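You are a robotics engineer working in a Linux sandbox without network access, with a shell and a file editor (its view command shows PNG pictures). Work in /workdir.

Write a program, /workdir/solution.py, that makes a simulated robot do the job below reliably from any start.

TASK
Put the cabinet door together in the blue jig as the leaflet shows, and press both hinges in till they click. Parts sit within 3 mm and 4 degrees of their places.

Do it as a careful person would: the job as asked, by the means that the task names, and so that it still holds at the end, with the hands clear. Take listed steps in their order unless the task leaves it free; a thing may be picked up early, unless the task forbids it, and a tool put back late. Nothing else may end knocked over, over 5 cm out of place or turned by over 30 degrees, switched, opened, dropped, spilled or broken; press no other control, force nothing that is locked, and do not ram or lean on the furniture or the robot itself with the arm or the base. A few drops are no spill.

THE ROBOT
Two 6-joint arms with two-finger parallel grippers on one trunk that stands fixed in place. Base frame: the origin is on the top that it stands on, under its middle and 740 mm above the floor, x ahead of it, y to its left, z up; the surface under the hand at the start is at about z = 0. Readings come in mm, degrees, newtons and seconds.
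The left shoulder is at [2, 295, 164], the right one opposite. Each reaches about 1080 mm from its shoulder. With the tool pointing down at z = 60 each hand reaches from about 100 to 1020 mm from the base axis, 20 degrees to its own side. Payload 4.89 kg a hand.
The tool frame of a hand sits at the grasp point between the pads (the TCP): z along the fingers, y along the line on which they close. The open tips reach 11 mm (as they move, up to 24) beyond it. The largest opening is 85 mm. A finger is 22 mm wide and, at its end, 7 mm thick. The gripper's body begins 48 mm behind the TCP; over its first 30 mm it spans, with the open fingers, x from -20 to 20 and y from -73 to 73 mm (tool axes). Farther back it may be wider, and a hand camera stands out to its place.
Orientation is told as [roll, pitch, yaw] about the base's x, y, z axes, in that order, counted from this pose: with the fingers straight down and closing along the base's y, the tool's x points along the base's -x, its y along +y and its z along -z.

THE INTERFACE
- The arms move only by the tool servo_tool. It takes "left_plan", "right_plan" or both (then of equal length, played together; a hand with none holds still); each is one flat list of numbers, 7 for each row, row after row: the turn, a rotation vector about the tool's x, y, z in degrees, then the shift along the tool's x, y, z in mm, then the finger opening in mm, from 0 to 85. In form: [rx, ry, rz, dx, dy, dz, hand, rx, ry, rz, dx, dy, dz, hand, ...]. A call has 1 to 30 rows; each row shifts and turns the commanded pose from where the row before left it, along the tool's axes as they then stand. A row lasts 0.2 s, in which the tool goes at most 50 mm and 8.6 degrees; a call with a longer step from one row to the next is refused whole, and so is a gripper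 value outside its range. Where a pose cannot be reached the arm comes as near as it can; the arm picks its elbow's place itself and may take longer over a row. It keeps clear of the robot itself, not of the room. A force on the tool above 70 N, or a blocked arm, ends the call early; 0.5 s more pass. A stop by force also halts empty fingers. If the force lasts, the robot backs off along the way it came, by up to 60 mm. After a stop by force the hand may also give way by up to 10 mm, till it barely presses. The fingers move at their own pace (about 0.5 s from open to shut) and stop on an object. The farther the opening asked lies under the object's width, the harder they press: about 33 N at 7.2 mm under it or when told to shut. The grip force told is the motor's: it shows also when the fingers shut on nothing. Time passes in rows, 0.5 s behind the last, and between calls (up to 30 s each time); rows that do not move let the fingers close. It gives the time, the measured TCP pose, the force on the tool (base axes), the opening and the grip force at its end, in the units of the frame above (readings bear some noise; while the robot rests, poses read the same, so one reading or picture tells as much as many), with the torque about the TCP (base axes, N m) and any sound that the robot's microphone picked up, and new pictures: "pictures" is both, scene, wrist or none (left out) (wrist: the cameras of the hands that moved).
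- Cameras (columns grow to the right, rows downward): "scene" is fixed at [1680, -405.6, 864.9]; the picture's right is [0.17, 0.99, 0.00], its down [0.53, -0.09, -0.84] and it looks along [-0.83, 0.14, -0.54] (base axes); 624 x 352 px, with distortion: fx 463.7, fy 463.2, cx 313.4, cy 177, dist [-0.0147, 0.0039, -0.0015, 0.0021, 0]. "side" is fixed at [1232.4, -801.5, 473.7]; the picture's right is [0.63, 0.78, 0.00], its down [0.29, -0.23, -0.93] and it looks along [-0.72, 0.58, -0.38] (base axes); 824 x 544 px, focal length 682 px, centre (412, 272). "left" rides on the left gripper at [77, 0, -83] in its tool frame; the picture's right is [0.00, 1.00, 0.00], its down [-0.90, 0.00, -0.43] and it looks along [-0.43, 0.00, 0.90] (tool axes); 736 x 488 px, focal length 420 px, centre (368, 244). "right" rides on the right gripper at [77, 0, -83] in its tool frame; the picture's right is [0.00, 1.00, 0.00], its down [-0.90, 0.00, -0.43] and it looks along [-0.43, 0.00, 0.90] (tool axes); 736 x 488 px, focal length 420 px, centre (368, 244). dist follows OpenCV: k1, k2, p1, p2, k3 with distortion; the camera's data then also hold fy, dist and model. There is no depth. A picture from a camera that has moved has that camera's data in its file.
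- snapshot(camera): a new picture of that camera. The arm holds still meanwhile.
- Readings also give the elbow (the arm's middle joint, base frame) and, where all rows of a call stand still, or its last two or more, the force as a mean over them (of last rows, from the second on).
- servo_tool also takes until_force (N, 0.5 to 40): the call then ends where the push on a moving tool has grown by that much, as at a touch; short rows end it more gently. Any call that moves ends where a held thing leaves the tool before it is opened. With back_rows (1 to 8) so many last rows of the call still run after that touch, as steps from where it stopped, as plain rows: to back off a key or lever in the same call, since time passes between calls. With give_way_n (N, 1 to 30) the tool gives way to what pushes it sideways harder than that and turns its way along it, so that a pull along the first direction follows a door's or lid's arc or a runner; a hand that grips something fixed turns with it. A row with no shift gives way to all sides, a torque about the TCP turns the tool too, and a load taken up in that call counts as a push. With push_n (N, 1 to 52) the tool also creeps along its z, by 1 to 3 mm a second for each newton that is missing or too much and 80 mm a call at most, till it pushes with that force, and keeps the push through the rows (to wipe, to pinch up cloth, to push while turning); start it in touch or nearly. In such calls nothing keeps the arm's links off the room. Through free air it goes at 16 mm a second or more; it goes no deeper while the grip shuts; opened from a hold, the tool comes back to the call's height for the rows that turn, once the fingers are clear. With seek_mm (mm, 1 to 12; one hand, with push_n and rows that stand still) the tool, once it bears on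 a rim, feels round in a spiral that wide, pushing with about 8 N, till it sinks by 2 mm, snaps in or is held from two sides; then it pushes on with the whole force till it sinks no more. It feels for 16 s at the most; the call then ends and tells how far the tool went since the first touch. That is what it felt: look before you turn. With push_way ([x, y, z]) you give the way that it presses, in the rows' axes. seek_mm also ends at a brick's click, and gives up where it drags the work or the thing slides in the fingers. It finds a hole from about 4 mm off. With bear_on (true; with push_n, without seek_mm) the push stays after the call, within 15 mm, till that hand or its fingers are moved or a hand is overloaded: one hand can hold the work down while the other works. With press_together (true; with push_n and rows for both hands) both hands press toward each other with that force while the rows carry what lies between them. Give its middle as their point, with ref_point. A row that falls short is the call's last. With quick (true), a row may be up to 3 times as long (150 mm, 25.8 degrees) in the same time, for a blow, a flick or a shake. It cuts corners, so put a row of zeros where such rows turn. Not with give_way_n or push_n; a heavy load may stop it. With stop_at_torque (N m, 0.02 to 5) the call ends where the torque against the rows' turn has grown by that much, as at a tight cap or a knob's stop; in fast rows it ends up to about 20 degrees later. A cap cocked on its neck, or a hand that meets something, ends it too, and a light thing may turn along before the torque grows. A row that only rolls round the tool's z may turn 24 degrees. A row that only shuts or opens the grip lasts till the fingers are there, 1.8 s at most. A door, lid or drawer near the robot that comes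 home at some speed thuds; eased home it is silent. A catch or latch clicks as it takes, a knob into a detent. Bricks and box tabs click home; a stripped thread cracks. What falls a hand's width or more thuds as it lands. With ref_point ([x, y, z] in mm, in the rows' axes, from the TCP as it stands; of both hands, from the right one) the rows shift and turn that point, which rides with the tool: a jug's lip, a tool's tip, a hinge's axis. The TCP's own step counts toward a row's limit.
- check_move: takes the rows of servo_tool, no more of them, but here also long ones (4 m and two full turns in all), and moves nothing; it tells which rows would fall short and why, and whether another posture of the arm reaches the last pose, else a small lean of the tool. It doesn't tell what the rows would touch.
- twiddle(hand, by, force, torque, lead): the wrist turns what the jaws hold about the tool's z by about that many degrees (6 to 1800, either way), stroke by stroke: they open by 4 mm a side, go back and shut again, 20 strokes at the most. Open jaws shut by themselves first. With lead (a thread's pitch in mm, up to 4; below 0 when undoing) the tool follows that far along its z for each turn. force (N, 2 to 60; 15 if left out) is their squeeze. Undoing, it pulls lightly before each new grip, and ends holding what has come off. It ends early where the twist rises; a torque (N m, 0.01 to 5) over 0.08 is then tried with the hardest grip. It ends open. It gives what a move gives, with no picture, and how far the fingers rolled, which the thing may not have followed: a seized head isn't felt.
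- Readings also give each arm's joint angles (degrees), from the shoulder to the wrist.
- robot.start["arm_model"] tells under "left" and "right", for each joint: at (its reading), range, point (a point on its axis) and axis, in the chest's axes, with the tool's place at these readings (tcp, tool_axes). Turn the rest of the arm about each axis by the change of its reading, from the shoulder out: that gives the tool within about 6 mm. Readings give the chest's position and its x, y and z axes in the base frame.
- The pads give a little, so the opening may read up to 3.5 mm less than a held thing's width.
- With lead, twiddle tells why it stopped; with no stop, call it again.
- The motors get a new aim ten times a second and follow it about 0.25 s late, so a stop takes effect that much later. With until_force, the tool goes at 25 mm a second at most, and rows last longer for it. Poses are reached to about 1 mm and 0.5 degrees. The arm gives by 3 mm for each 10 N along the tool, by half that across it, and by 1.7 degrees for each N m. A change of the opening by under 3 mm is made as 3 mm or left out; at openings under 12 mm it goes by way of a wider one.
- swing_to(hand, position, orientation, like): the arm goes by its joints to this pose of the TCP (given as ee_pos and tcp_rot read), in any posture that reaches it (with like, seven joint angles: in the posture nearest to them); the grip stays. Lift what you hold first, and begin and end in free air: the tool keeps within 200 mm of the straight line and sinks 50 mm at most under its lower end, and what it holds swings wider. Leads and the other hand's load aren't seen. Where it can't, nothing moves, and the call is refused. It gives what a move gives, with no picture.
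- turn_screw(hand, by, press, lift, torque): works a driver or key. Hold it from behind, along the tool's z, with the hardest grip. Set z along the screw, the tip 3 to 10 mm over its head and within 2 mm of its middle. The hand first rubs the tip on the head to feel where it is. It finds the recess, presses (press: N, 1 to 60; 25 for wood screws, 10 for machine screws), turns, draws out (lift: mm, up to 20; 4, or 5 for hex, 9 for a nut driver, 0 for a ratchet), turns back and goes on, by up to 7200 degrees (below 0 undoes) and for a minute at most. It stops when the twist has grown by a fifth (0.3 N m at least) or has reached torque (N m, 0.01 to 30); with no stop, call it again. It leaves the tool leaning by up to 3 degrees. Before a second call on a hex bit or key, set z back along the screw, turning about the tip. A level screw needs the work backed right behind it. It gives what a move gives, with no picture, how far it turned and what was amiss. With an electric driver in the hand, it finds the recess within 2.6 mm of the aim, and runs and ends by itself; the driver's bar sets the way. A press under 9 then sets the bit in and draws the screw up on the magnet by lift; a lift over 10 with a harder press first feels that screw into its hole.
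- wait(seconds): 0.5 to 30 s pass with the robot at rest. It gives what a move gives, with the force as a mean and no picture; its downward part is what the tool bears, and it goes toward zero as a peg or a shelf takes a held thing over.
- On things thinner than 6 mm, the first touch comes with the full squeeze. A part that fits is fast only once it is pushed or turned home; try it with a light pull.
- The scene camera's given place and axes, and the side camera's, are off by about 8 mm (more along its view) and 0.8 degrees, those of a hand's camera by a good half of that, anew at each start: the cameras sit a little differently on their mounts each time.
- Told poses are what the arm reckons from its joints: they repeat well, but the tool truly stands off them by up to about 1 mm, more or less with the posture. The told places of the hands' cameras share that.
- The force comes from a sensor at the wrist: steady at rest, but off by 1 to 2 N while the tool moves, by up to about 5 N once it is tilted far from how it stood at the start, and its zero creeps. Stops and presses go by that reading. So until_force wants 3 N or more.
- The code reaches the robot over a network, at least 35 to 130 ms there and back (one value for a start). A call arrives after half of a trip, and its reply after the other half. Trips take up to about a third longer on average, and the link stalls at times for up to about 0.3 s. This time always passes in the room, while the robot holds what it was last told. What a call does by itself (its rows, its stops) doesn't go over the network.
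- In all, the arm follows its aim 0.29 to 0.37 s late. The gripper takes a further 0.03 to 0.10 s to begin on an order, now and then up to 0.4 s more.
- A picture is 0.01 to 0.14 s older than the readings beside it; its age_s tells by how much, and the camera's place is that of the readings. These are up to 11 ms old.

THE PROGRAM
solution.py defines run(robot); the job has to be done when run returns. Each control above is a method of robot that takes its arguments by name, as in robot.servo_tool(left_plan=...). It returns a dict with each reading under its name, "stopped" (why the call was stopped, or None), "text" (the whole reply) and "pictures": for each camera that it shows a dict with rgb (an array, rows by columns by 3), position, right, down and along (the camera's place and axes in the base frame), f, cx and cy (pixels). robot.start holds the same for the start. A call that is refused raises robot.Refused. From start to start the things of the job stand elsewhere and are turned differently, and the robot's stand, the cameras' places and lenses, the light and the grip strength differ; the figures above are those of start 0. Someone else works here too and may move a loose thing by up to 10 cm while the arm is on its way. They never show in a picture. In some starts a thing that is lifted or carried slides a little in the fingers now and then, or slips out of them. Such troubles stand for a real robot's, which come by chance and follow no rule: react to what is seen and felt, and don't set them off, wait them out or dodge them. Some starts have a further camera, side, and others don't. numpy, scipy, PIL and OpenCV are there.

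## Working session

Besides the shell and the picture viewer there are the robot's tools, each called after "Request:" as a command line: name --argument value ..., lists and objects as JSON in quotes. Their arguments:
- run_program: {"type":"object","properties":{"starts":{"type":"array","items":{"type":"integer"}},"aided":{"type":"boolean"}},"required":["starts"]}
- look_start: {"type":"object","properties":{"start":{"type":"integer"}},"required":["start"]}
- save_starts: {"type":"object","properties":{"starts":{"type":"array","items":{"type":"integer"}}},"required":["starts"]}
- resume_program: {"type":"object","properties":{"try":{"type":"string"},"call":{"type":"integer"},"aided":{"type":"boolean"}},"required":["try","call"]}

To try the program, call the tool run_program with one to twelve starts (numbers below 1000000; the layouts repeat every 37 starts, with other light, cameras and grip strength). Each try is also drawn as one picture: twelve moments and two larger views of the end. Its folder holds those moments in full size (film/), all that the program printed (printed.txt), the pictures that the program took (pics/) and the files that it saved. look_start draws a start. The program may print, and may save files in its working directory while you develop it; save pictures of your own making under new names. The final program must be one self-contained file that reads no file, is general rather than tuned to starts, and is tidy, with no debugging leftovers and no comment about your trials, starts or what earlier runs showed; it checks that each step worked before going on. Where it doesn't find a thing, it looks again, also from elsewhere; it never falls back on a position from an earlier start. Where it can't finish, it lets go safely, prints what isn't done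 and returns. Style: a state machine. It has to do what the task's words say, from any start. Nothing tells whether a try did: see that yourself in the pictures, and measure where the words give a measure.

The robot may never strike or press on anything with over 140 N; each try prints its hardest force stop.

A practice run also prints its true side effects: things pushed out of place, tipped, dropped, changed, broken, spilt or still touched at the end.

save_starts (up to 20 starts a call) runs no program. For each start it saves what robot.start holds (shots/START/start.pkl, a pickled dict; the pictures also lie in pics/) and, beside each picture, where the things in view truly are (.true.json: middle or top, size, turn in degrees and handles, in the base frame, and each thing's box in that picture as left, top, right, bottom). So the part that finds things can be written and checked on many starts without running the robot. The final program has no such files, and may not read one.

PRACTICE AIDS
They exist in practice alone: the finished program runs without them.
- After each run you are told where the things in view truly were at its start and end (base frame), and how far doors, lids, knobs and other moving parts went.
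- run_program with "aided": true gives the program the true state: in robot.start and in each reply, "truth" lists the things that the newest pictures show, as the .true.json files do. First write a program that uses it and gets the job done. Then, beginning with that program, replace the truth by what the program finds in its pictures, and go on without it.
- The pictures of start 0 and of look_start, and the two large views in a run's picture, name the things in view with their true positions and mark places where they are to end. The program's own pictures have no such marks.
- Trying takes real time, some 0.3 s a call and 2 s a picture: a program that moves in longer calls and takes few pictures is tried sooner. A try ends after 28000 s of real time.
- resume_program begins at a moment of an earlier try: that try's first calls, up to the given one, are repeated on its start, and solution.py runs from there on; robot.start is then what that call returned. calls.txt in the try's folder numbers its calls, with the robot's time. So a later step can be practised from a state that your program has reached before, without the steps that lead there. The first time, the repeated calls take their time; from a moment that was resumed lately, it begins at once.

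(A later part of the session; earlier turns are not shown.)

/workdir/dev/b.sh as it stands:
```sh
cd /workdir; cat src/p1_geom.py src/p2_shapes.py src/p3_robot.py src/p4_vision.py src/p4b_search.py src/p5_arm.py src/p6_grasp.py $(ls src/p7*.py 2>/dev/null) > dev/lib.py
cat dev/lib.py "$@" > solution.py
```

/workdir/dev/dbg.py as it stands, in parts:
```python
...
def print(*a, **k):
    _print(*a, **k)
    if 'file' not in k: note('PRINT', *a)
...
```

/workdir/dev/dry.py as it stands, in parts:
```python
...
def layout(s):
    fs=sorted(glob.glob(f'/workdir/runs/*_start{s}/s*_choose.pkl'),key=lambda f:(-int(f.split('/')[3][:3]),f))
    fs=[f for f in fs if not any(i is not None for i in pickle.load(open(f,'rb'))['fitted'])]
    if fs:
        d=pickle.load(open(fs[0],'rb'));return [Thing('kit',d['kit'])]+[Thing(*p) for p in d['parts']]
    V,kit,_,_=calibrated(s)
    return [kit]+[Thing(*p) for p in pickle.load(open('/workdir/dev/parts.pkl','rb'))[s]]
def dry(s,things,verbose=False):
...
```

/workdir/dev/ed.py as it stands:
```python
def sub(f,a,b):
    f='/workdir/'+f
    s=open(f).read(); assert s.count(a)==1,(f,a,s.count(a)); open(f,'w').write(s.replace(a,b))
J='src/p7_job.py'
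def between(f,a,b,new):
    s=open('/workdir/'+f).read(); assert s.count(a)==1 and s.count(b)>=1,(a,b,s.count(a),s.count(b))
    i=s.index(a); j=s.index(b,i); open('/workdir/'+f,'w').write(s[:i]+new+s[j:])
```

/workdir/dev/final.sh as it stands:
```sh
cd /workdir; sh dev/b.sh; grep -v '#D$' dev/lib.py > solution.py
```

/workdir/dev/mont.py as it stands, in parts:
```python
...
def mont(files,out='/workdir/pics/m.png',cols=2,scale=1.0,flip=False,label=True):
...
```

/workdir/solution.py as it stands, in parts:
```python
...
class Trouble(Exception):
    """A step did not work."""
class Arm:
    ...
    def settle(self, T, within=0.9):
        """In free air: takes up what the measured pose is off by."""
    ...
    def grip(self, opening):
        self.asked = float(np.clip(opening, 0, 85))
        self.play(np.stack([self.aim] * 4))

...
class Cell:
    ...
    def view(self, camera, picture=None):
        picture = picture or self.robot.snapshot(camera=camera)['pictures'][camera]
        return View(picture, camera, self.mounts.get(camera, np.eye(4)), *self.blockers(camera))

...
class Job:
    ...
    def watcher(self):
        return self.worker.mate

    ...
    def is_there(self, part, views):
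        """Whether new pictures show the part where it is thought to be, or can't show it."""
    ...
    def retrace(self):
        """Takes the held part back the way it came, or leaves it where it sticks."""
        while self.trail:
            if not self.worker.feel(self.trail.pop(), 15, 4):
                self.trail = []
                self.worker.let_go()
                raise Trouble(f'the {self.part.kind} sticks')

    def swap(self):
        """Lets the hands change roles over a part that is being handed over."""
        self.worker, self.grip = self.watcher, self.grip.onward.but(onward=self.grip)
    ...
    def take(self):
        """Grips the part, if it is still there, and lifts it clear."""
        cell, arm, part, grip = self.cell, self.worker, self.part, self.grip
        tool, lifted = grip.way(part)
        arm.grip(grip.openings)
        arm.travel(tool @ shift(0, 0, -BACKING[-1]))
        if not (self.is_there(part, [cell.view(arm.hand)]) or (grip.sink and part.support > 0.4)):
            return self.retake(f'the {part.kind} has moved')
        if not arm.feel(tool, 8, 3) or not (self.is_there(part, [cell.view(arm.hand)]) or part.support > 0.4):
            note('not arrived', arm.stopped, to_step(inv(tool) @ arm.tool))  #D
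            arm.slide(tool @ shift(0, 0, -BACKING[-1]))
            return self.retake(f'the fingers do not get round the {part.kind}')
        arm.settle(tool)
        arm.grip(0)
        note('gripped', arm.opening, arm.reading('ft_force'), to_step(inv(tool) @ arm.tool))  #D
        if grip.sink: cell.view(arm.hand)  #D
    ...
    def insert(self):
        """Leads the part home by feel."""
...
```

```bash
cd /workdir && cat > /tmp/e5.py <<'E'
import sys; sys.path.insert(0,'/workdir/dev')
from ed import *
sub(J,'''                raise Trouble(f'the {self.part.kind} sticks')
''','''                raise Trouble(f'the {self.part.kind} sticks')
            if not self.trail:
                self.worker.settle(self.worker.aim)
''')
sub(J,'''        if not (self.is_there(part, [cell.view(arm.hand)]) or (grip.sink and part.support > 0.4)):
''','''        shows_poorly = grip.sink or self.watcher.held       # edge on, or half hidden in the other hand
        if not (self.is_there(part, [cell.view(arm.hand)]) or (shows_poorly and part.support > 0.4)):
''')
E
python /tmp/e5.py; sh dev/b.sh dev/dbg.py; cd dev; (OMP_NUM_THREADS=1 python dry.py 26 > /tmp/d1.txt 2>&1 & OMP_NUM_THREADS=1 python dry.py 8 > /tmp/d2.txt 2>&1; wait); cat /tmp/d1.txt /tmp/d2.txt; cd ..; sh dev/final.sh; python -m py_compile solution.py; grep -n "#D\|note(\|[^p]shot(\|tell(\|dump(\|CALLS\|open(\|pickle\|truth" solution.py; awk 'length>120' solution.py; grep -n " $" solution.py | head; grep -n "#" solution.py | cut -c1-170; cp -r src src_034; cp solution.py dev/final_034.py
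```

```text
26 57s cpu, 786s robot plain stile:r:line_up:4.3 rail:r:line_up:3.4 rail:r:line_up:2.5 panel:r:line_up:4.3 bored stile:r:line_up:4.9 hinge:r:line_up:1.2 hinge:l:hand_over:1.8
8 62s cpu, 840s robot plain stile:r:hand_over:2.5 rail:r:line_up:3.3 rail:r:line_up:2.5 panel:r:line_up:4.3 bored stile:r:line_up:4.7 hinge:r:line_up:2.1 hinge:l:lay_down:7.3 hinge:l:line_up:2.8
22:# ---------------------------------------------------------------- geometry
204:# ---------------------------------------------------------------- the kit
207:DOOR_Y = 40.0            # the door's middle plane in the jig
209:SLOT_Z = 24.0            # the floor of the jig's slot
211:LIP = np.array([(3.3, 19), (9.5, 19), (9.5, 28.6), (3.2, 27.9)])       # the section of a groove's wall
242:    # The bores and the groove's rim tell which way round it lies.
255:    # The tenons' ends tell on which side the groove lies.
281:# ---------------------------------------------------------------- the robot's build
288:# Joint ranges, narrowed to one posture that stays off the singular ones.
291:JOINT_SPARE = np.array([4, 4, 8, 4, 4, 5.0])    # what a pose to work in keeps from their ends
391:    MARGIN = 12.0           # what a way keeps from everything, but near a tight end
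392:    LINK_MARGIN = 6.0       # what the links keep on top of that
393:    LINKS = 31              # so many of the balls belong to the links that move
394:    BRINK = -140.0          # a load's middle keeps behind this y of the kit, so that it can't fall off the table
496:# ---------------------------------------------------------------- seeing
649:WOBBLE = np.array([0.45] * 3 + [0.06] * 3)      # the arm's true pose about its told one
765:# ---------------------------------------------------------------- finding the parts
857:         'hinge': [(Z, 12), (-Z, 2), (Y, 1), (-Y, 1), (X, 1)]}      # a part's upward axis, and how usual it is
859:         'panel': [], 'rail': [turn(Z, 180)], 'hinge': []}           # turns that leave the outline nearly alike
995:# ---------------------------------------------------------------- moving
997:STIFFNESS = 6.6         # N for each mm that the tool gives sideways
998:SENSOR = 0.135          # m from the wrist's force sensor to the TCP
999:BEHIND_WRIST = 26       # so many of an arm's balls can get into its own camera's view
1012:        self.aim = self.tool            # the commanded pose
1013:        self.asked = 85.0               # the commanded opening
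1014:        self.held = self.grasp = self.width = None      # the part, its pose in the tool's frame, the opening
1181:        self.unknown = None             # the space of things that are not found yet
1278:# ---------------------------------------------------------------- choosing grips
1286:# Per kind: the axis on which the fingers close, the width there, and places for the middle between the tips.
1292:BACKING = np.array([0, 6, 14, 24, 38, 60.0])    # stations on the way to a grip
1473:    # Should the part fall, it had better fall from low down and far from the table's edge.
1549:# ---------------------------------------------------------------- the job
1561:        self.short = 1.5 * (kind == 'hinge')        # a hinge stands proud till it is pressed
1565:ALIKE = {kind: [np.eye(4)] + [turn(axis, 180) for axis in turns] for kind, turns in     # turns that change nothing
1567:SETTLED = np.array([1.0] * 3 + [0.6] * 3)       # the slack of a part whose pose is known
1569:SLANT = 1.5         # the panel goes into the rails' grooves slanted, one corner after the other
1571:# Views: the hand, its eye, what it looks at, and the picture's downward direction (kit frame).
1591:        # Both stiles count as plain till the bores are seen.
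1605:        # To be taken anew, a rail can stand midway in the stile's groove, and the panel in its clips.
1609:        self.part = self.target = self.place = None     # the part at hand, its place, and where it goes now
1610:        self.grip = self.then = self.origin = None      # how it is held, the state after its carrying, where it lay
1611:        self.alike, self.trail = np.eye(4), []          # which way round it goes in, and the tool poses on its way
1633:    # ---- what is known
1735:    # ---- looking
1841:    # ---- leading a held part
1922:    # ---- states
2008:        whim = 0.25 * max(self.plans[part] - 2, 0)      # so that a grip that fails isn't picked for ever
2074:        shows_poorly = grip.sink or self.watcher.held       # edge on, or half hidden in the other hand
```

Request:
run_program --starts '[27,28,29,30,31,32,33,34,35,36]'

```text
start 27: the program ran to its end; ended at 1587 s after 684 calls; force stops 0; side effects: none; picture: runs/034_start27/film.png
truly, at the start (base frame, mm): plain stile middle [590.0, -163.0, 41.0], turned 139.0 degrees; tenoned rail middle [701.0, -380.0, 22.0], turned 31.0 degrees; tenoned rail middle [905.0, -339.0, 22.0], turned -163.0 degrees; door panel middle [297.0, -7.0, 74.0], turned 135.0 degrees; bored stile middle [622.0, -99.0, 41.0], turned -45.0 degrees; press-in hinge middle [429.0, 40.0, 29.0], turned -45.0 degrees; door leaflet middle [557.0, -648.0, 133.0], turned 135.0 degrees; door jig middle [484.0, -237.0, 119.0], turned 135.0 degrees; door kit board middle [534.0, -187.0, 17.0], turned 135.0 degrees
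truly, at the end (base frame, mm): plain stile middle [506.0, -215.0, 53.0], turned -45.0 degrees; tenoned rail middle [420.0, -129.0, 134.0], turned -45.0 degrees; tenoned rail middle [592.0, -302.0, 134.0], turned 135.0 degrees; door panel middle [505.0, -215.0, 132.0], turned -45.0 degrees; bored stile middle [507.0, -216.0, 215.0], turned -45.0 degrees; press-in hinge middle [456.0, -147.0, 244.0], turned -45.0 degrees; press-in hinge middle [576.0, -267.0, 244.0], turned -45.0 degrees; door leaflet middle [557.0, -648.0, 133.0], turned 135.0 degrees; door jig middle [484.0, -237.0, 119.0], turned 135.0 degrees; carton leaflet middle [296.0, -687.0, 133.0], turned -45.0 degrees
carry: the rail slipped in the right hand
carry: the panel slipped in the right hand
carry: the panel slipped in the right hand

start 28: the program ran to its end; ended at 1449 s after 624 calls; force stops 0; side effects: none; picture: runs/034_start28/film.png
truly, at the start (base frame, mm): plain stile middle [575.0, -146.0, 41.0], turned 135.0 degrees; tenoned rail middle [815.0, -244.0, 22.0], turned 56.0 degrees; tenoned rail middle [905.0, -366.0, 22.0], turned -20.0 degrees; door panel middle [297.0, -7.0, 74.0], turned 135.0 degrees; bored stile middle [622.0, -99.0, 41.0], turned -45.0 degrees; press-in hinge middle [261.0, 153.0, 17.0], turned -118.0 degrees; press-in hinge middle [365.0, 104.0, 29.0], turned -45.0 degrees; door jig middle [484.0, -237.0, 119.0], turned 135.0 degrees; door kit board middle [534.0, -187.0, 17.0], turned 135.0 degrees; door leaflet middle [596.0, -631.0, 133.0], turned 137.0 degrees
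truly, at the end (base frame, mm): plain stile middle [506.0, -216.0, 53.0], turned 135.0 degrees; tenoned rail middle [420.0, -129.0, 134.0], turned -45.0 degrees; tenoned rail middle [592.0, -302.0, 134.0], turned 135.0 degrees; door panel middle [506.0, -216.0, 132.0], turned 135.0 degrees; bored stile middle [507.0, -216.0, 215.0], turned -45.0 degrees; press-in hinge middle [576.0, -267.0, 244.0], turned -45.0 degrees; press-in hinge middle [456.0, -147.0, 244.0], turned -45.0 degrees; door jig middle [484.0, -237.0, 119.0], turned 135.0 degrees; door leaflet middle [596.0, -631.0, 133.0], turned 137.0 degrees; carton leaflet middle [296.0, -687.0, 133.0], turned -45.0 degrees
carry: the bored stile slipped in the right hand
carry: the hinge slipped in the right hand

start 29: the program ran to its end; ended at 1291 s after 560 calls; force stops 0; side effects: none; picture: runs/034_start29/film.png
truly, at the start (base frame, mm): plain stile middle [587.0, -178.0, 41.0], turned 133.0 degrees; tenoned rail middle [655.0, -380.0, 22.0], turned 131.0 degrees; tenoned rail middle [806.0, -238.0, 22.0], turned 32.0 degrees; door panel middle [297.0, -7.0, 74.0], turned 135.0 degrees; bored stile middle [622.0, -99.0, 41.0], turned -45.0 degrees; press-in hinge middle [322.0, 159.0, 24.0], turned -24.0 degrees; door leaflet middle [572.0, -635.0, 133.0], turned 139.0 degrees; door jig middle [484.0, -237.0, 119.0], turned 135.0 degrees; door kit board middle [534.0, -187.0, 17.0], turned 135.0 degrees
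truly, at the end (base frame, mm): plain stile middle [506.0, -215.0, 53.0], turned 135.0 degrees; tenoned rail middle [592.0, -302.0, 134.0], turned 135.0 degrees; tenoned rail middle [420.0, -129.0, 134.0], turned -45.0 degrees; door panel middle [506.0, -216.0, 132.0], turned -45.0 degrees; bored stile middle [507.0, -216.0, 215.0], turned -45.0 degrees; press-in hinge middle [576.0, -267.0, 244.0], turned -45.0 degrees; press-in hinge middle [457.0, -147.0, 244.0], turned -45.0 degrees; door leaflet middle [572.0, -635.0, 133.0], turned 139.0 degrees; door jig middle [484.0, -237.0, 119.0], turned 135.0 degrees; carton leaflet middle [296.0, -687.0, 133.0], turned -45.0 degrees

start 30: the program ran to its end; ended at 1204 s after 546 calls; force stops 0; side effects: none; picture: runs/034_start30/film.png
truly, at the start (base frame, mm): plain stile middle [504.0, -146.0, 41.0], turned 135.0 degrees; tenoned rail middle [729.0, -244.0, 22.0], turned -131.0 degrees; tenoned rail middle [687.0, -425.0, 22.0], turned -179.0 degrees; door panel middle [226.0, -7.0, 74.0], turned 135.0 degrees; bored stile middle [551.0, -99.0, 41.0], turned -45.0 degrees; press-in hinge middle [358.0, 40.0, 29.0], turned -45.0 degrees; press-in hinge middle [202.0, 165.0, 14.0], turned -67.0 degrees; door leaflet middle [505.0, -645.0, 133.0], turned 131.0 degrees; door jig middle [414.0, -237.0, 119.0], turned 135.0 degrees; door kit board middle [463.0, -187.0, 17.0], turned 135.0 degrees
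truly, at the end (base frame, mm): plain stile middle [435.0, -216.0, 53.0], turned 135.0 degrees; tenoned rail middle [349.0, -130.0, 134.0], turned -45.0 degrees; tenoned rail middle [521.0, -302.0, 134.0], turned 135.0 degrees; door panel middle [435.0, -216.0, 132.0], turned 135.0 degrees; bored stile middle [434.0, -215.0, 215.0], turned -45.0 degrees; press-in hinge middle [383.0, -145.0, 244.0], turned -45.0 degrees; press-in hinge middle [503.0, -266.0, 244.0], turned -45.0 degrees; door leaflet middle [505.0, -645.0, 133.0], turned 131.0 degrees; door jig middle [414.0, -237.0, 119.0], turned 135.0 degrees; carton leaflet middle [225.0, -687.0, 133.0], turned -45.0 degrees

start 31: the program ran to its end; ended at 1238 s after 573 calls; force stops 0; side effects: none; picture: runs/034_start31/film.png
truly, at the start (base frame, mm): plain stile middle [575.0, -146.0, 41.0], turned 135.0 degrees; tenoned rail middle [840.0, -433.0, 22.0], turned -73.0 degrees; tenoned rail middle [697.0, -389.0, 22.0], turned 102.0 degrees; door panel middle [297.0, -7.0, 74.0], turned 135.0 degrees; bored stile middle [622.0, -99.0, 41.0], turned -45.0 degrees; press-in hinge middle [278.0, -91.0, 24.0], turned -49.0 degrees; press-in hinge middle [341.0, 155.0, 27.0], turned 33.0 degrees; door leaflet middle [590.0, -643.0, 133.0], turned 140.0 degrees; door jig middle [484.0, -237.0, 119.0], turned 135.0 degrees; carton leaflet middle [296.0, -687.0, 133.0], turned -45.0 degrees
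truly, at the end (base frame, mm): plain stile middle [506.0, -216.0, 53.0], turned 135.0 degrees; tenoned rail middle [420.0, -130.0, 134.0], turned -45.0 degrees; tenoned rail middle [592.0, -302.0, 134.0], turned 135.0 degrees; door panel middle [505.0, -215.0, 132.0], turned 135.0 degrees; bored stile middle [506.0, -215.0, 215.0], turned -45.0 degrees; press-in hinge middle [575.0, -266.0, 244.0], turned -45.0 degrees; press-in hinge middle [455.0, -146.0, 244.0], turned -45.0 degrees; door jig middle [484.0, -237.0, 119.0], turned 135.0 degrees; carton leaflet middle [296.0, -687.0, 133.0], turned -45.0 degrees; door leaflet middle [590.0, -643.0, 133.0], turned 140.0 degrees

start 32: the program ran to its end; ended at 3459 s after 1292 calls; force stops 0; side effects: none; picture: runs/034_start32/film.png
truly, at the start (base frame, mm): plain stile middle [734.0, -240.0, 41.0], turned -44.0 degrees; tenoned rail middle [904.0, -363.0, 36.0], turned -36.0 degrees; tenoned rail middle [843.0, -461.0, 22.0], turned 24.0 degrees; door panel middle [438.0, -78.0, 74.0], turned 135.0 degrees; bored stile middle [763.0, -170.0, 41.0], turned -45.0 degrees; press-in hinge middle [655.0, 16.0, 12.0], turned 46.0 degrees; press-in hinge middle [344.0, -115.0, 23.0], turned -53.0 degrees; door jig middle [626.0, -307.0, 119.0], turned 135.0 degrees; carton leaflet middle [438.0, -757.0, 133.0], turned -45.0 degrees; door leaflet middle [665.0, -655.0, 133.0], turned 136.0 degrees
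truly, at the end (base frame, mm): plain stile middle [647.0, -287.0, 53.0], turned -45.0 degrees; tenoned rail middle [732.0, -373.0, 134.0], turned 135.0 degrees; tenoned rail middle [560.0, -201.0, 134.0], turned -45.0 degrees; door panel middle [646.0, -287.0, 132.0], turned -45.0 degrees; bored stile middle [647.0, -288.0, 215.0], turned -45.0 degrees; press-in hinge middle [717.0, -339.0, 244.0], turned -45.0 degrees; press-in hinge middle [596.0, -218.0, 244.0], turned -45.0 degrees; door jig middle [625.0, -308.0, 119.0], turned 135.0 degrees
take: the rail slipped in the right hand
hand_over: the right arm did not get through: right hand out of reach, approached as far as the arm can
carry: the hinge slipped in the left hand
release: the hinge has not stayed in its place
locate: the hinge is not where it was
drag: no grip is found for the hinge
drag: no grip is found for the hinge
drag: no grip is found for the hinge
survey: no free way for the right arm
release: the hinge has not stayed in its place
carry: the hinge slipped in the right hand

start 33: the program ran to its end; ended at 1112 s after 477 calls; force stops 0; side effects: none; picture: runs/034_start33/film.png
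truly, at the start (base frame, mm): plain stile middle [504.0, -146.0, 41.0], turned 135.0 degrees; tenoned rail middle [796.0, -280.0, 19.0], turned -144.0 degrees; tenoned rail middle [704.0, -418.0, 22.0], turned 32.0 degrees; door panel middle [226.0, -7.0, 74.0], turned 135.0 degrees; bored stile middle [551.0, -99.0, 41.0], turned -45.0 degrees; press-in hinge middle [258.0, 168.0, 24.0], turned 150.0 degrees; press-in hinge middle [190.0, -63.0, 24.0], turned -162.0 degrees; door leaflet middle [502.0, -630.0, 133.0], turned 141.0 degrees; door jig middle [414.0, -237.0, 119.0], turned 135.0 degrees; door kit board middle [463.0, -187.0, 17.0], turned 135.0 degrees; carton leaflet middle [226.0, -687.0, 133.0], turned -45.0 degrees
truly, at the end (base frame, mm): plain stile middle [435.0, -215.0, 53.0], turned -45.0 degrees; tenoned rail middle [521.0, -301.0, 134.0], turned 135.0 degrees; tenoned rail middle [350.0, -129.0, 134.0], turned -45.0 degrees; door panel middle [436.0, -216.0, 132.0], turned 135.0 degrees; bored stile middle [435.0, -215.0, 215.0], turned -45.0 degrees; press-in hinge middle [504.0, -266.0, 244.0], turned -45.0 degrees; press-in hinge middle [385.0, -145.0, 244.0], turned -45.0 degrees; door leaflet middle [502.0, -630.0, 133.0], turned 141.0 degrees; door jig middle [414.0, -237.0, 119.0], turned 135.0 degrees; carton leaflet middle [226.0, -687.0, 133.0], turned -45.0 degrees

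start 34: the program ran to its end; ended at 1197 s after 520 calls; force stops 0; side effects: none; picture: runs/034_start34/film.png
truly, at the start (base frame, mm): plain stile middle [575.0, -146.0, 41.0], turned 135.0 degrees; tenoned rail middle [873.0, -288.0, 19.0], turned 36.0 degrees; tenoned rail middle [877.0, -418.0, 22.0], turned -60.0 degrees; door panel middle [297.0, -7.0, 74.0], turned 135.0 degrees; bored stile middle [622.0, -99.0, 41.0], turned -45.0 degrees; press-in hinge middle [390.0, 159.0, 27.0], turned -2.0 degrees; press-in hinge middle [226.0, -79.0, 24.0], turned -105.0 degrees; door leaflet middle [567.0, -625.0, 133.0], turned 131.0 degrees; door jig middle [484.0, -237.0, 119.0], turned 135.0 degrees; carton leaflet middle [296.0, -687.0, 133.0], turned -45.0 degrees; door kit board middle [534.0, -187.0, 17.0], turned 135.0 degrees
truly, at the end (base frame, mm): plain stile middle [505.0, -215.0, 53.0], turned -45.0 degrees; tenoned rail middle [592.0, -302.0, 134.0], turned 135.0 degrees; tenoned rail middle [420.0, -129.0, 134.0], turned -45.0 degrees; door panel middle [506.0, -216.0, 132.0], turned 135.0 degrees; bored stile middle [506.0, -215.0, 215.0], turned -45.0 degrees; press-in hinge middle [456.0, -146.0, 244.0], turned -45.0 degrees; press-in hinge middle [576.0, -266.0, 244.0], turned -45.0 degrees; door leaflet middle [567.0, -625.0, 133.0], turned 131.0 degrees; door jig middle [484.0, -237.0, 119.0], turned 135.0 degrees; carton leaflet middle [296.0, -687.0, 133.0], turned -45.0 degrees

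start 35: the program ran to its end; ended at 1074 s after 465 calls; force stops 0; side effects: none; picture: runs/034_start35/film.png
truly, at the start (base frame, mm): plain stile middle [504.0, -146.0, 41.0], turned 135.0 degrees; tenoned rail middle [713.0, -486.0, 22.0], turned 171.0 degrees; tenoned rail middle [822.0, -305.0, 19.0], turned 71.0 degrees; door panel middle [226.0, -7.0, 74.0], turned 135.0 degrees; bored stile middle [551.0, -99.0, 41.0], turned -45.0 degrees; press-in hinge middle [358.0, 40.0, 29.0], turned -45.0 degrees; press-in hinge middle [290.0, 158.0, 27.0], turned 3.0 degrees; door leaflet middle [473.0, -624.0, 133.0], turned 138.0 degrees; door jig middle [414.0, -237.0, 119.0], turned 135.0 degrees; door kit board middle [463.0, -187.0, 17.0], turned 135.0 degrees
truly, at the end (base frame, mm): plain stile middle [435.0, -215.0, 53.0], turned -45.0 degrees; tenoned rail middle [350.0, -129.0, 134.0], turned -45.0 degrees; tenoned rail middle [521.0, -302.0, 134.0], turned 135.0 degrees; door panel middle [436.0, -216.0, 132.0], turned -45.0 degrees; bored stile middle [436.0, -215.0, 215.0], turned -45.0 degrees; press-in hinge middle [505.0, -266.0, 244.0], turned -45.0 degrees; press-in hinge middle [385.0, -146.0, 244.0], turned -45.0 degrees; door leaflet middle [473.0, -624.0, 133.0], turned 138.0 degrees; door jig middle [414.0, -237.0, 119.0], turned 135.0 degrees; carton leaflet middle [226.0, -687.0, 133.0], turned -45.0 degrees

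start 36: the program ran to its end; ended at 1226 s after 560 calls; force stops 0; side effects: none; picture: runs/034_start36/film.png
truly, at the start (base frame, mm): plain stile middle [575.0, -146.0, 41.0], turned 135.0 degrees; tenoned rail middle [686.0, -363.0, 22.0], turned 110.0 degrees; tenoned rail middle [949.0, -376.0, 18.0], turned 115.0 degrees; door panel middle [297.0, -7.0, 74.0], turned 135.0 degrees; bored stile middle [622.0, -99.0, 41.0], turned -45.0 degrees; press-in hinge middle [428.0, 114.0, 27.0], turned -73.0 degrees; press-in hinge middle [296.0, 141.0, 24.0], turned 101.0 degrees; door jig middle [484.0, -237.0, 119.0], turned 135.0 degrees; door leaflet middle [581.0, -650.0, 133.0], turned 132.0 degrees; door kit board middle [534.0, -187.0, 17.0], turned 135.0 degrees; carton leaflet middle [296.0, -687.0, 133.0], turned -45.0 degrees
truly, at the end (base frame, mm): plain stile middle [506.0, -216.0, 53.0], turned 135.0 degrees; tenoned rail middle [420.0, -129.0, 134.0], turned -45.0 degrees; tenoned rail middle [592.0, -302.0, 134.0], turned 135.0 degrees; door panel middle [507.0, -216.0, 132.0], turned -45.0 degrees; bored stile middle [507.0, -216.0, 215.0], turned -45.0 degrees; press-in hinge middle [576.0, -268.0, 244.0], turned -45.0 degrees; press-in hinge middle [457.0, -147.0, 244.0], turned -45.0 degrees; door jig middle [484.0, -237.0, 119.0], turned 135.0 degrees; carton leaflet middle [296.0, -687.0, 133.0], turned -45.0 degrees; door leaflet middle [581.0, -650.0, 133.0], turned 132.0 degrees
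carry: the panel slipped in the right hand
```

View /workdir/runs/034_start32/film.png

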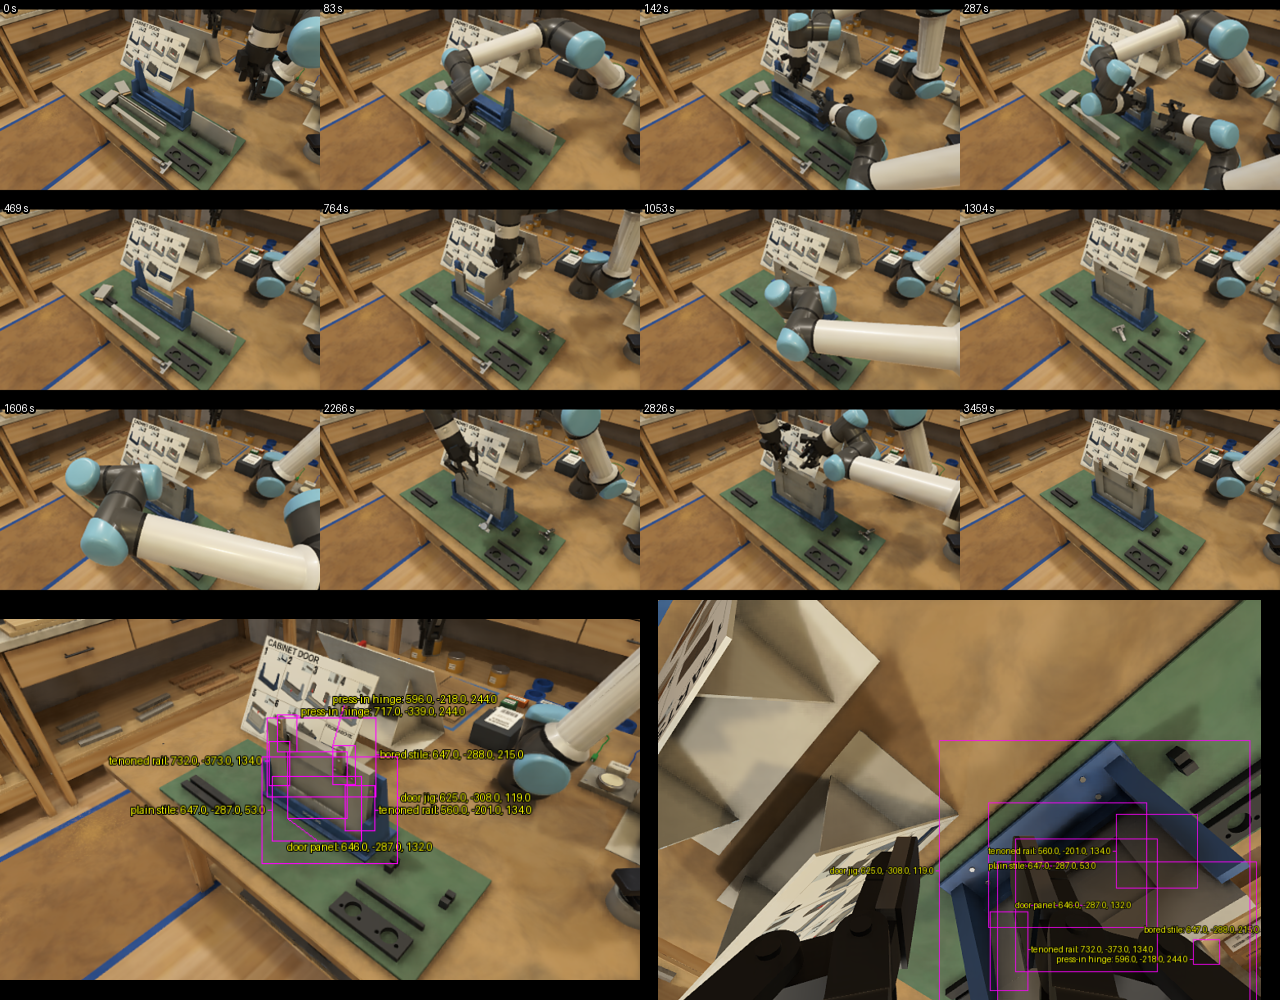

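```bash
cd /workdir; ls runs/034_start32 runs/034_start32/film; ls runs/034_start32/pics | wc -l; cat runs/034_start32/printed.txt; head -5 runs/034_start32/calls.txt; grep -v "servo_tool$\|snapshot$" runs/034_start32/calls.txt | head
```

```text
runs/034_start32:
calls.txt
film
film.png
pics
printed.txt
solution.py

runs/034_start32/film:
00_0s.png
01_83s.png
02_142s.png
03_287s.png
04_469s.png
05_764s.png
06_1053s.png
07_1304s.png
08_1606s.png
09_2266s.png
10_2826s.png
11_3459s.png
596
take: the rail slipped in the right hand
hand_over: the right arm did not get through: right hand out of reach, approached as far as the arm can
carry: the hinge slipped in the left hand
release: the hinge has not stayed in its place
locate: the hinge is not where it was
drag: no grip is found for the hinge
drag: no grip is found for the hinge
drag: no grip is found for the hinge
survey: no free way for the right arm
release: the hinge has not stayed in its place
carry: the hinge slipped in the right hand
1 2.8 s servo_tool
2 8.2 s servo_tool
3 8.3 s snapshot
4 12.5 s servo_tool
5 12.6 s snapshot
```

```bash
cd /workdir && python - <<'E'
import re
L=[l.split() for l in open('runs/034_start32/calls.txt')]
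s=''.join('S' if l[3]=='snapshot' else 'm' for l in L)
for m in re.finditer('m{9,}SS',s): print(m.end()-1, L[m.end()-2][1], m.end()-m.start()-2)
E
ls runs/034_start32/pics | sed -n '1,10p'; cat dev/mont.py; sh dev/b.sh dev/dbg.py
```

```text
91 209.9 38
136 305.5 14
244 611.7 14
289 715.4 13
370 874.3 45
419 984.6 14
641 1562.6 39
829 2073.2 14
1062 2829.3 16
1245 3326.8 15
000_left.json
000_left.png
000_right.json
000_right.png
000_scene.json
000_scene.png
000_side.json
000_side.png
004_left.json
004_left.png
import cv2,sys,numpy as np
def mont(files,out='/workdir/pics/m.png',cols=2,scale=1.0,flip=False,label=True):
    ims=[]
    for f in files:
        i=cv2.imread(f) if isinstance(f,str) else f
        if flip:i=i[::-1,::-1].copy()
        i=cv2.resize(i,None,fx=scale,fy=scale,interpolation=cv2.INTER_CUBIC if scale>1 else cv2.INTER_AREA)
        if label and isinstance(f,str): cv2.putText(i,'/'.join(f.split('/')[-3:]).replace('/pics',''),(3,14),0,.45,(0,255,255),1)
        ims.append(i)
    H=max(i.shape[0] for i in ims);W=max(i.shape[1] for i in ims)
    ims=[cv2.copyMakeBorder(i,0,H-i.shape[0],0,W-i.shape[1],0) for i in ims]
    while len(ims)%cols: ims.append(np.zeros_like(ims[0]))
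    cv2.imwrite(out,np.vstack([np.hstack(ims[i:i+cols]) for i in range(0,len(ims),cols)]))
if __name__=='__main__':
    mont(sys.argv[3:],cols=int(sys.argv[1]),scale=float(sys.argv[2]))
```

```bash
cd /workdir && python - <<'E'
import sys,glob,os; sys.path.insert(0,'dev')
from mont import mont
fs=sorted(glob.glob('runs/034_start32/pics/*.png'),key=lambda f:int(os.path.basename(f).split('_')[0]))
n=lambda f:int(os.path.basename(f).split('_')[0])
print([os.path.basename(f) for f in fs if 585<n(f)<650])
print([os.path.basename(f) for f in fs if 795<n(f)<850])
print([os.path.basename(f) for f in fs if 1030<n(f)<1085])
E
```

```text
['586_left.png', '596_left.png', '598_left.png', '600_left.png', '602_left.png', '604_left.png', '608_left.png', '614_right.png', '616_right.png', '619_right.png', '623_right.png', '626_right.png', '628_right.png', '631_right.png', '634_right.png', '636_right.png', '645_right.png', '649_left.png']
['797_left.png', '800_left.png', '804_left.png', '809_right.png', '811_right.png', '813_right.png', '817_right.png', '821_right.png', '825_right.png', '827_right.png', '832_right.png', '834_right.png', '845_right.png', '847_right.png']
['1041_left.png', '1043_left.png', '1053_left.png', '1057_left.png', '1059_left.png', '1063_left.png', '1068_left.png', '1070_left.png', '1076_left.png', '1079_right.png', '1081_right.png']
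```

```bash
cd /workdir && python - <<'E'
import sys,glob,os; sys.path.insert(0,'dev')
from mont import mont
n=lambda f:int(os.path.basename(f).split('_')[0])
fs=sorted(glob.glob('runs/034_start32/pics/*.png'),key=n)
print(n(fs[-1]),[n(a) for a,b in zip(fs,fs[1:]) if n(b)==n(a)+1 and 'left' in a and 'right' in b])
E
```

```text
1362 [113, 165, 283, 331, 416, 467, 698, 891, 1130, 1316]
```

```bash
cd /workdir && python - <<'E'
import sys,glob,os; sys.path.insert(0,'dev')
from mont import mont
n=lambda f:int(os.path.basename(f).split('_')[0])
fs=sorted(glob.glob('runs/034_start32/pics/*.png'),key=n)
out=[]
for k in (698,891,1130):
    i=[n(f) for f in fs].index(k); out+=fs[i-2:i+2]
mont(out,cols=4,scale=0.7)
E
```

```text
(no output)
```

View /workdir/pics/m.png

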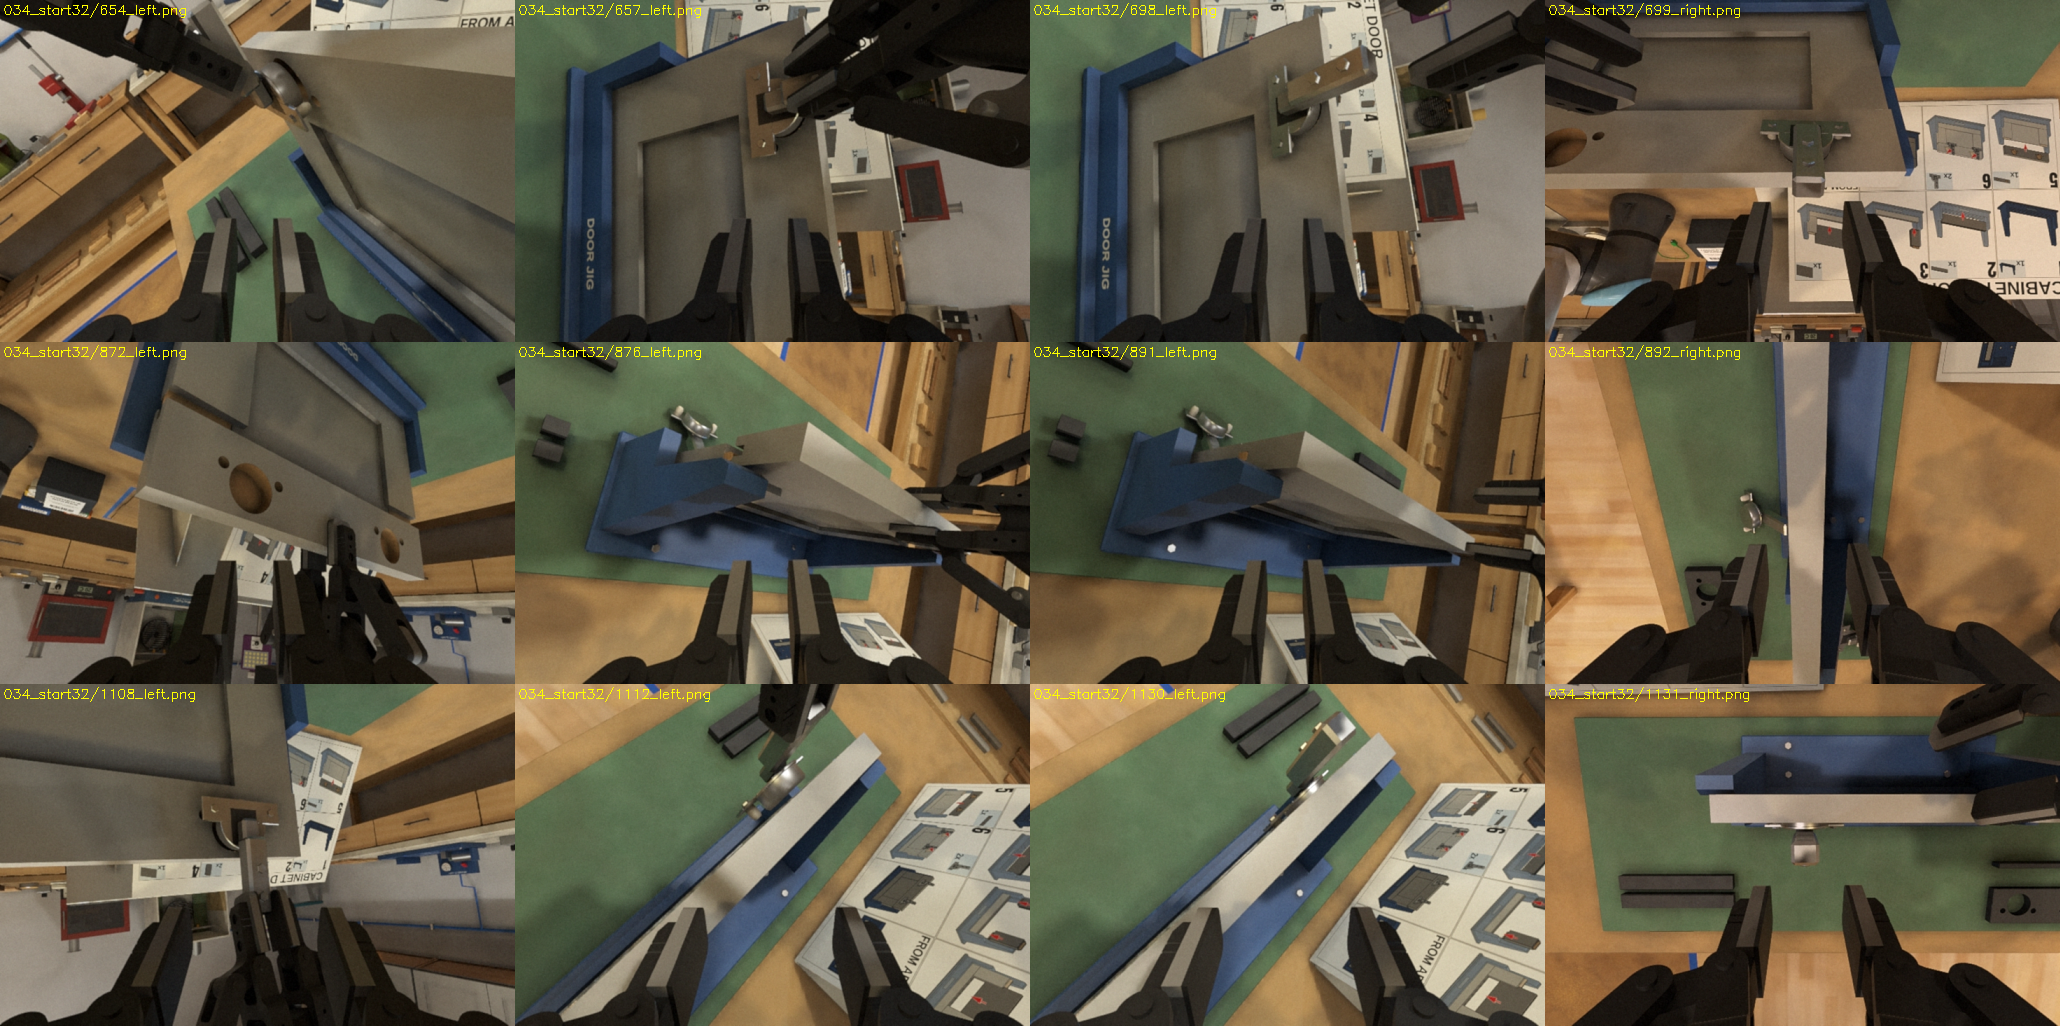

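Request:
run_program --starts '[32,69,106,143]'

```text
start 32: the program ran to its end; ended at 2101 s after 852 calls; force stops 0; side effects: none; picture: runs/035_start32/film.png
truly, at the start (base frame, mm): plain stile middle [734.0, -240.0, 41.0], turned -44.0 degrees; tenoned rail middle [904.0, -363.0, 36.0], turned -36.0 degrees; tenoned rail middle [843.0, -461.0, 22.0], turned 24.0 degrees; door panel middle [438.0, -78.0, 74.0], turned 135.0 degrees; bored stile middle [763.0, -170.0, 41.0], turned -45.0 degrees; press-in hinge middle [655.0, 16.0, 12.0], turned 46.0 degrees; press-in hinge middle [344.0, -115.0, 23.0], turned -53.0 degrees; door jig middle [626.0, -307.0, 119.0], turned 135.0 degrees; carton leaflet middle [438.0, -757.0, 133.0], turned -45.0 degrees; door leaflet middle [665.0, -655.0, 133.0], turned 136.0 degrees
truly, at the end (base frame, mm): plain stile middle [647.0, -286.0, 53.0], turned 135.0 degrees; tenoned rail middle [733.0, -372.0, 134.0], turned 135.0 degrees; tenoned rail middle [561.0, -200.0, 134.0], turned -45.0 degrees; door panel middle [647.0, -286.0, 132.0], turned -45.0 degrees; bored stile middle [647.0, -287.0, 215.0], turned -45.0 degrees; press-in hinge middle [717.0, -338.0, 244.0], turned -45.0 degrees; press-in hinge middle [596.0, -217.0, 244.0], turned -45.0 degrees; door jig middle [626.0, -307.0, 119.0], turned 135.0 degrees
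take: the fingers do not close on the hinge
carry: the hinge slipped in the right hand

start 69: the program ran to its end; ended at 1301 s after 556 calls; force stops 0; side effects: none; picture: runs/035_start69/film.png
truly, at the start (base frame, mm): plain stile middle [734.0, -240.0, 41.0], turned -44.0 degrees; tenoned rail middle [904.0, -363.0, 36.0], turned -36.0 degrees; tenoned rail middle [843.0, -461.0, 22.0], turned 24.0 degrees; door panel middle [438.0, -78.0, 74.0], turned 135.0 degrees; bored stile middle [763.0, -170.0, 41.0], turned -45.0 degrees; press-in hinge middle [655.0, 16.0, 12.0], turned 46.0 degrees; press-in hinge middle [344.0, -115.0, 23.0], turned -53.0 degrees; door leaflet middle [665.0, -655.0, 133.0], turned 136.0 degrees; carton leaflet middle [438.0, -757.0, 133.0], turned -45.0 degrees; door jig middle [626.0, -307.0, 119.0], turned 135.0 degrees
truly, at the end (base frame, mm): plain stile middle [647.0, -286.0, 53.0], turned 135.0 degrees; tenoned rail middle [732.0, -372.0, 134.0], turned 135.0 degrees; tenoned rail middle [561.0, -200.0, 134.0], turned -45.0 degrees; door panel middle [647.0, -286.0, 132.0], turned 135.0 degrees; bored stile middle [647.0, -286.0, 215.0], turned -45.0 degrees; press-in hinge middle [716.0, -337.0, 244.0], turned -45.0 degrees; press-in hinge middle [596.0, -217.0, 244.0], turned -45.0 degrees; door jig middle [626.0, -307.0, 119.0], turned 135.0 degrees

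start 106: the program ran to its end; ended at 1396 s after 600 calls; force stops 0; side effects: none; picture: runs/035_start106/film.png
truly, at the start (base frame, mm): plain stile middle [734.0, -240.0, 41.0], turned -44.0 degrees; tenoned rail middle [904.0, -363.0, 36.0], turned -36.0 degrees; tenoned rail middle [843.0, -461.0, 22.0], turned 24.0 degrees; door panel middle [438.0, -78.0, 74.0], turned 135.0 degrees; bored stile middle [763.0, -170.0, 41.0], turned -45.0 degrees; press-in hinge middle [655.0, 16.0, 12.0], turned 46.0 degrees; press-in hinge middle [344.0, -115.0, 23.0], turned -53.0 degrees; door jig middle [626.0, -307.0, 119.0], turned 135.0 degrees; door leaflet middle [665.0, -655.0, 133.0], turned 136.0 degrees; door kit board middle [675.0, -258.0, 17.0], turned 135.0 degrees; carton leaflet middle [438.0, -757.0, 133.0], turned -45.0 degrees
truly, at the end (base frame, mm): plain stile middle [647.0, -286.0, 53.0], turned 135.0 degrees; tenoned rail middle [733.0, -372.0, 134.0], turned 135.0 degrees; tenoned rail middle [561.0, -200.0, 134.0], turned -45.0 degrees; door panel middle [647.0, -286.0, 132.0], turned 135.0 degrees; bored stile middle [648.0, -287.0, 215.0], turned -45.0 degrees; press-in hinge middle [717.0, -338.0, 244.0], turned -45.0 degrees; press-in hinge middle [598.0, -217.0, 244.0], turned -45.0 degrees; door jig middle [626.0, -307.0, 119.0], turned 135.0 degrees

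start 143: the program ran to its end; ended at 1525 s after 634 calls; force stops 0; side effects: none; picture: runs/035_start143/film.png
truly, at the start (base frame, mm): plain stile middle [734.0, -240.0, 41.0], turned -44.0 degrees; tenoned rail middle [904.0, -363.0, 36.0], turned -36.0 degrees; tenoned rail middle [843.0, -461.0, 22.0], turned 24.0 degrees; door panel middle [438.0, -78.0, 74.0], turned 135.0 degrees; bored stile middle [763.0, -170.0, 41.0], turned -45.0 degrees; press-in hinge middle [655.0, 16.0, 12.0], turned 46.0 degrees; press-in hinge middle [344.0, -115.0, 23.0], turned -53.0 degrees; door leaflet middle [665.0, -655.0, 133.0], turned 136.0 degrees; door jig middle [626.0, -307.0, 119.0], turned 135.0 degrees; carton leaflet middle [438.0, -757.0, 133.0], turned -45.0 degrees; door kit board middle [675.0, -258.0, 17.0], turned 135.0 degrees
truly, at the end (base frame, mm): plain stile middle [647.0, -286.0, 53.0], turned 135.0 degrees; tenoned rail middle [732.0, -372.0, 134.0], turned 135.0 degrees; tenoned rail middle [561.0, -200.0, 134.0], turned -45.0 degrees; door panel middle [647.0, -286.0, 132.0], turned -45.0 degrees; bored stile middle [647.0, -286.0, 215.0], turned -45.0 degrees; press-in hinge middle [716.0, -337.0, 244.0], turned -45.0 degrees; press-in hinge middle [596.0, -217.0, 244.0], turned -45.0 degrees; door jig middle [626.0, -307.0, 119.0], turned 135.0 degrees
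carry: the hinge slipped in the right hand
```

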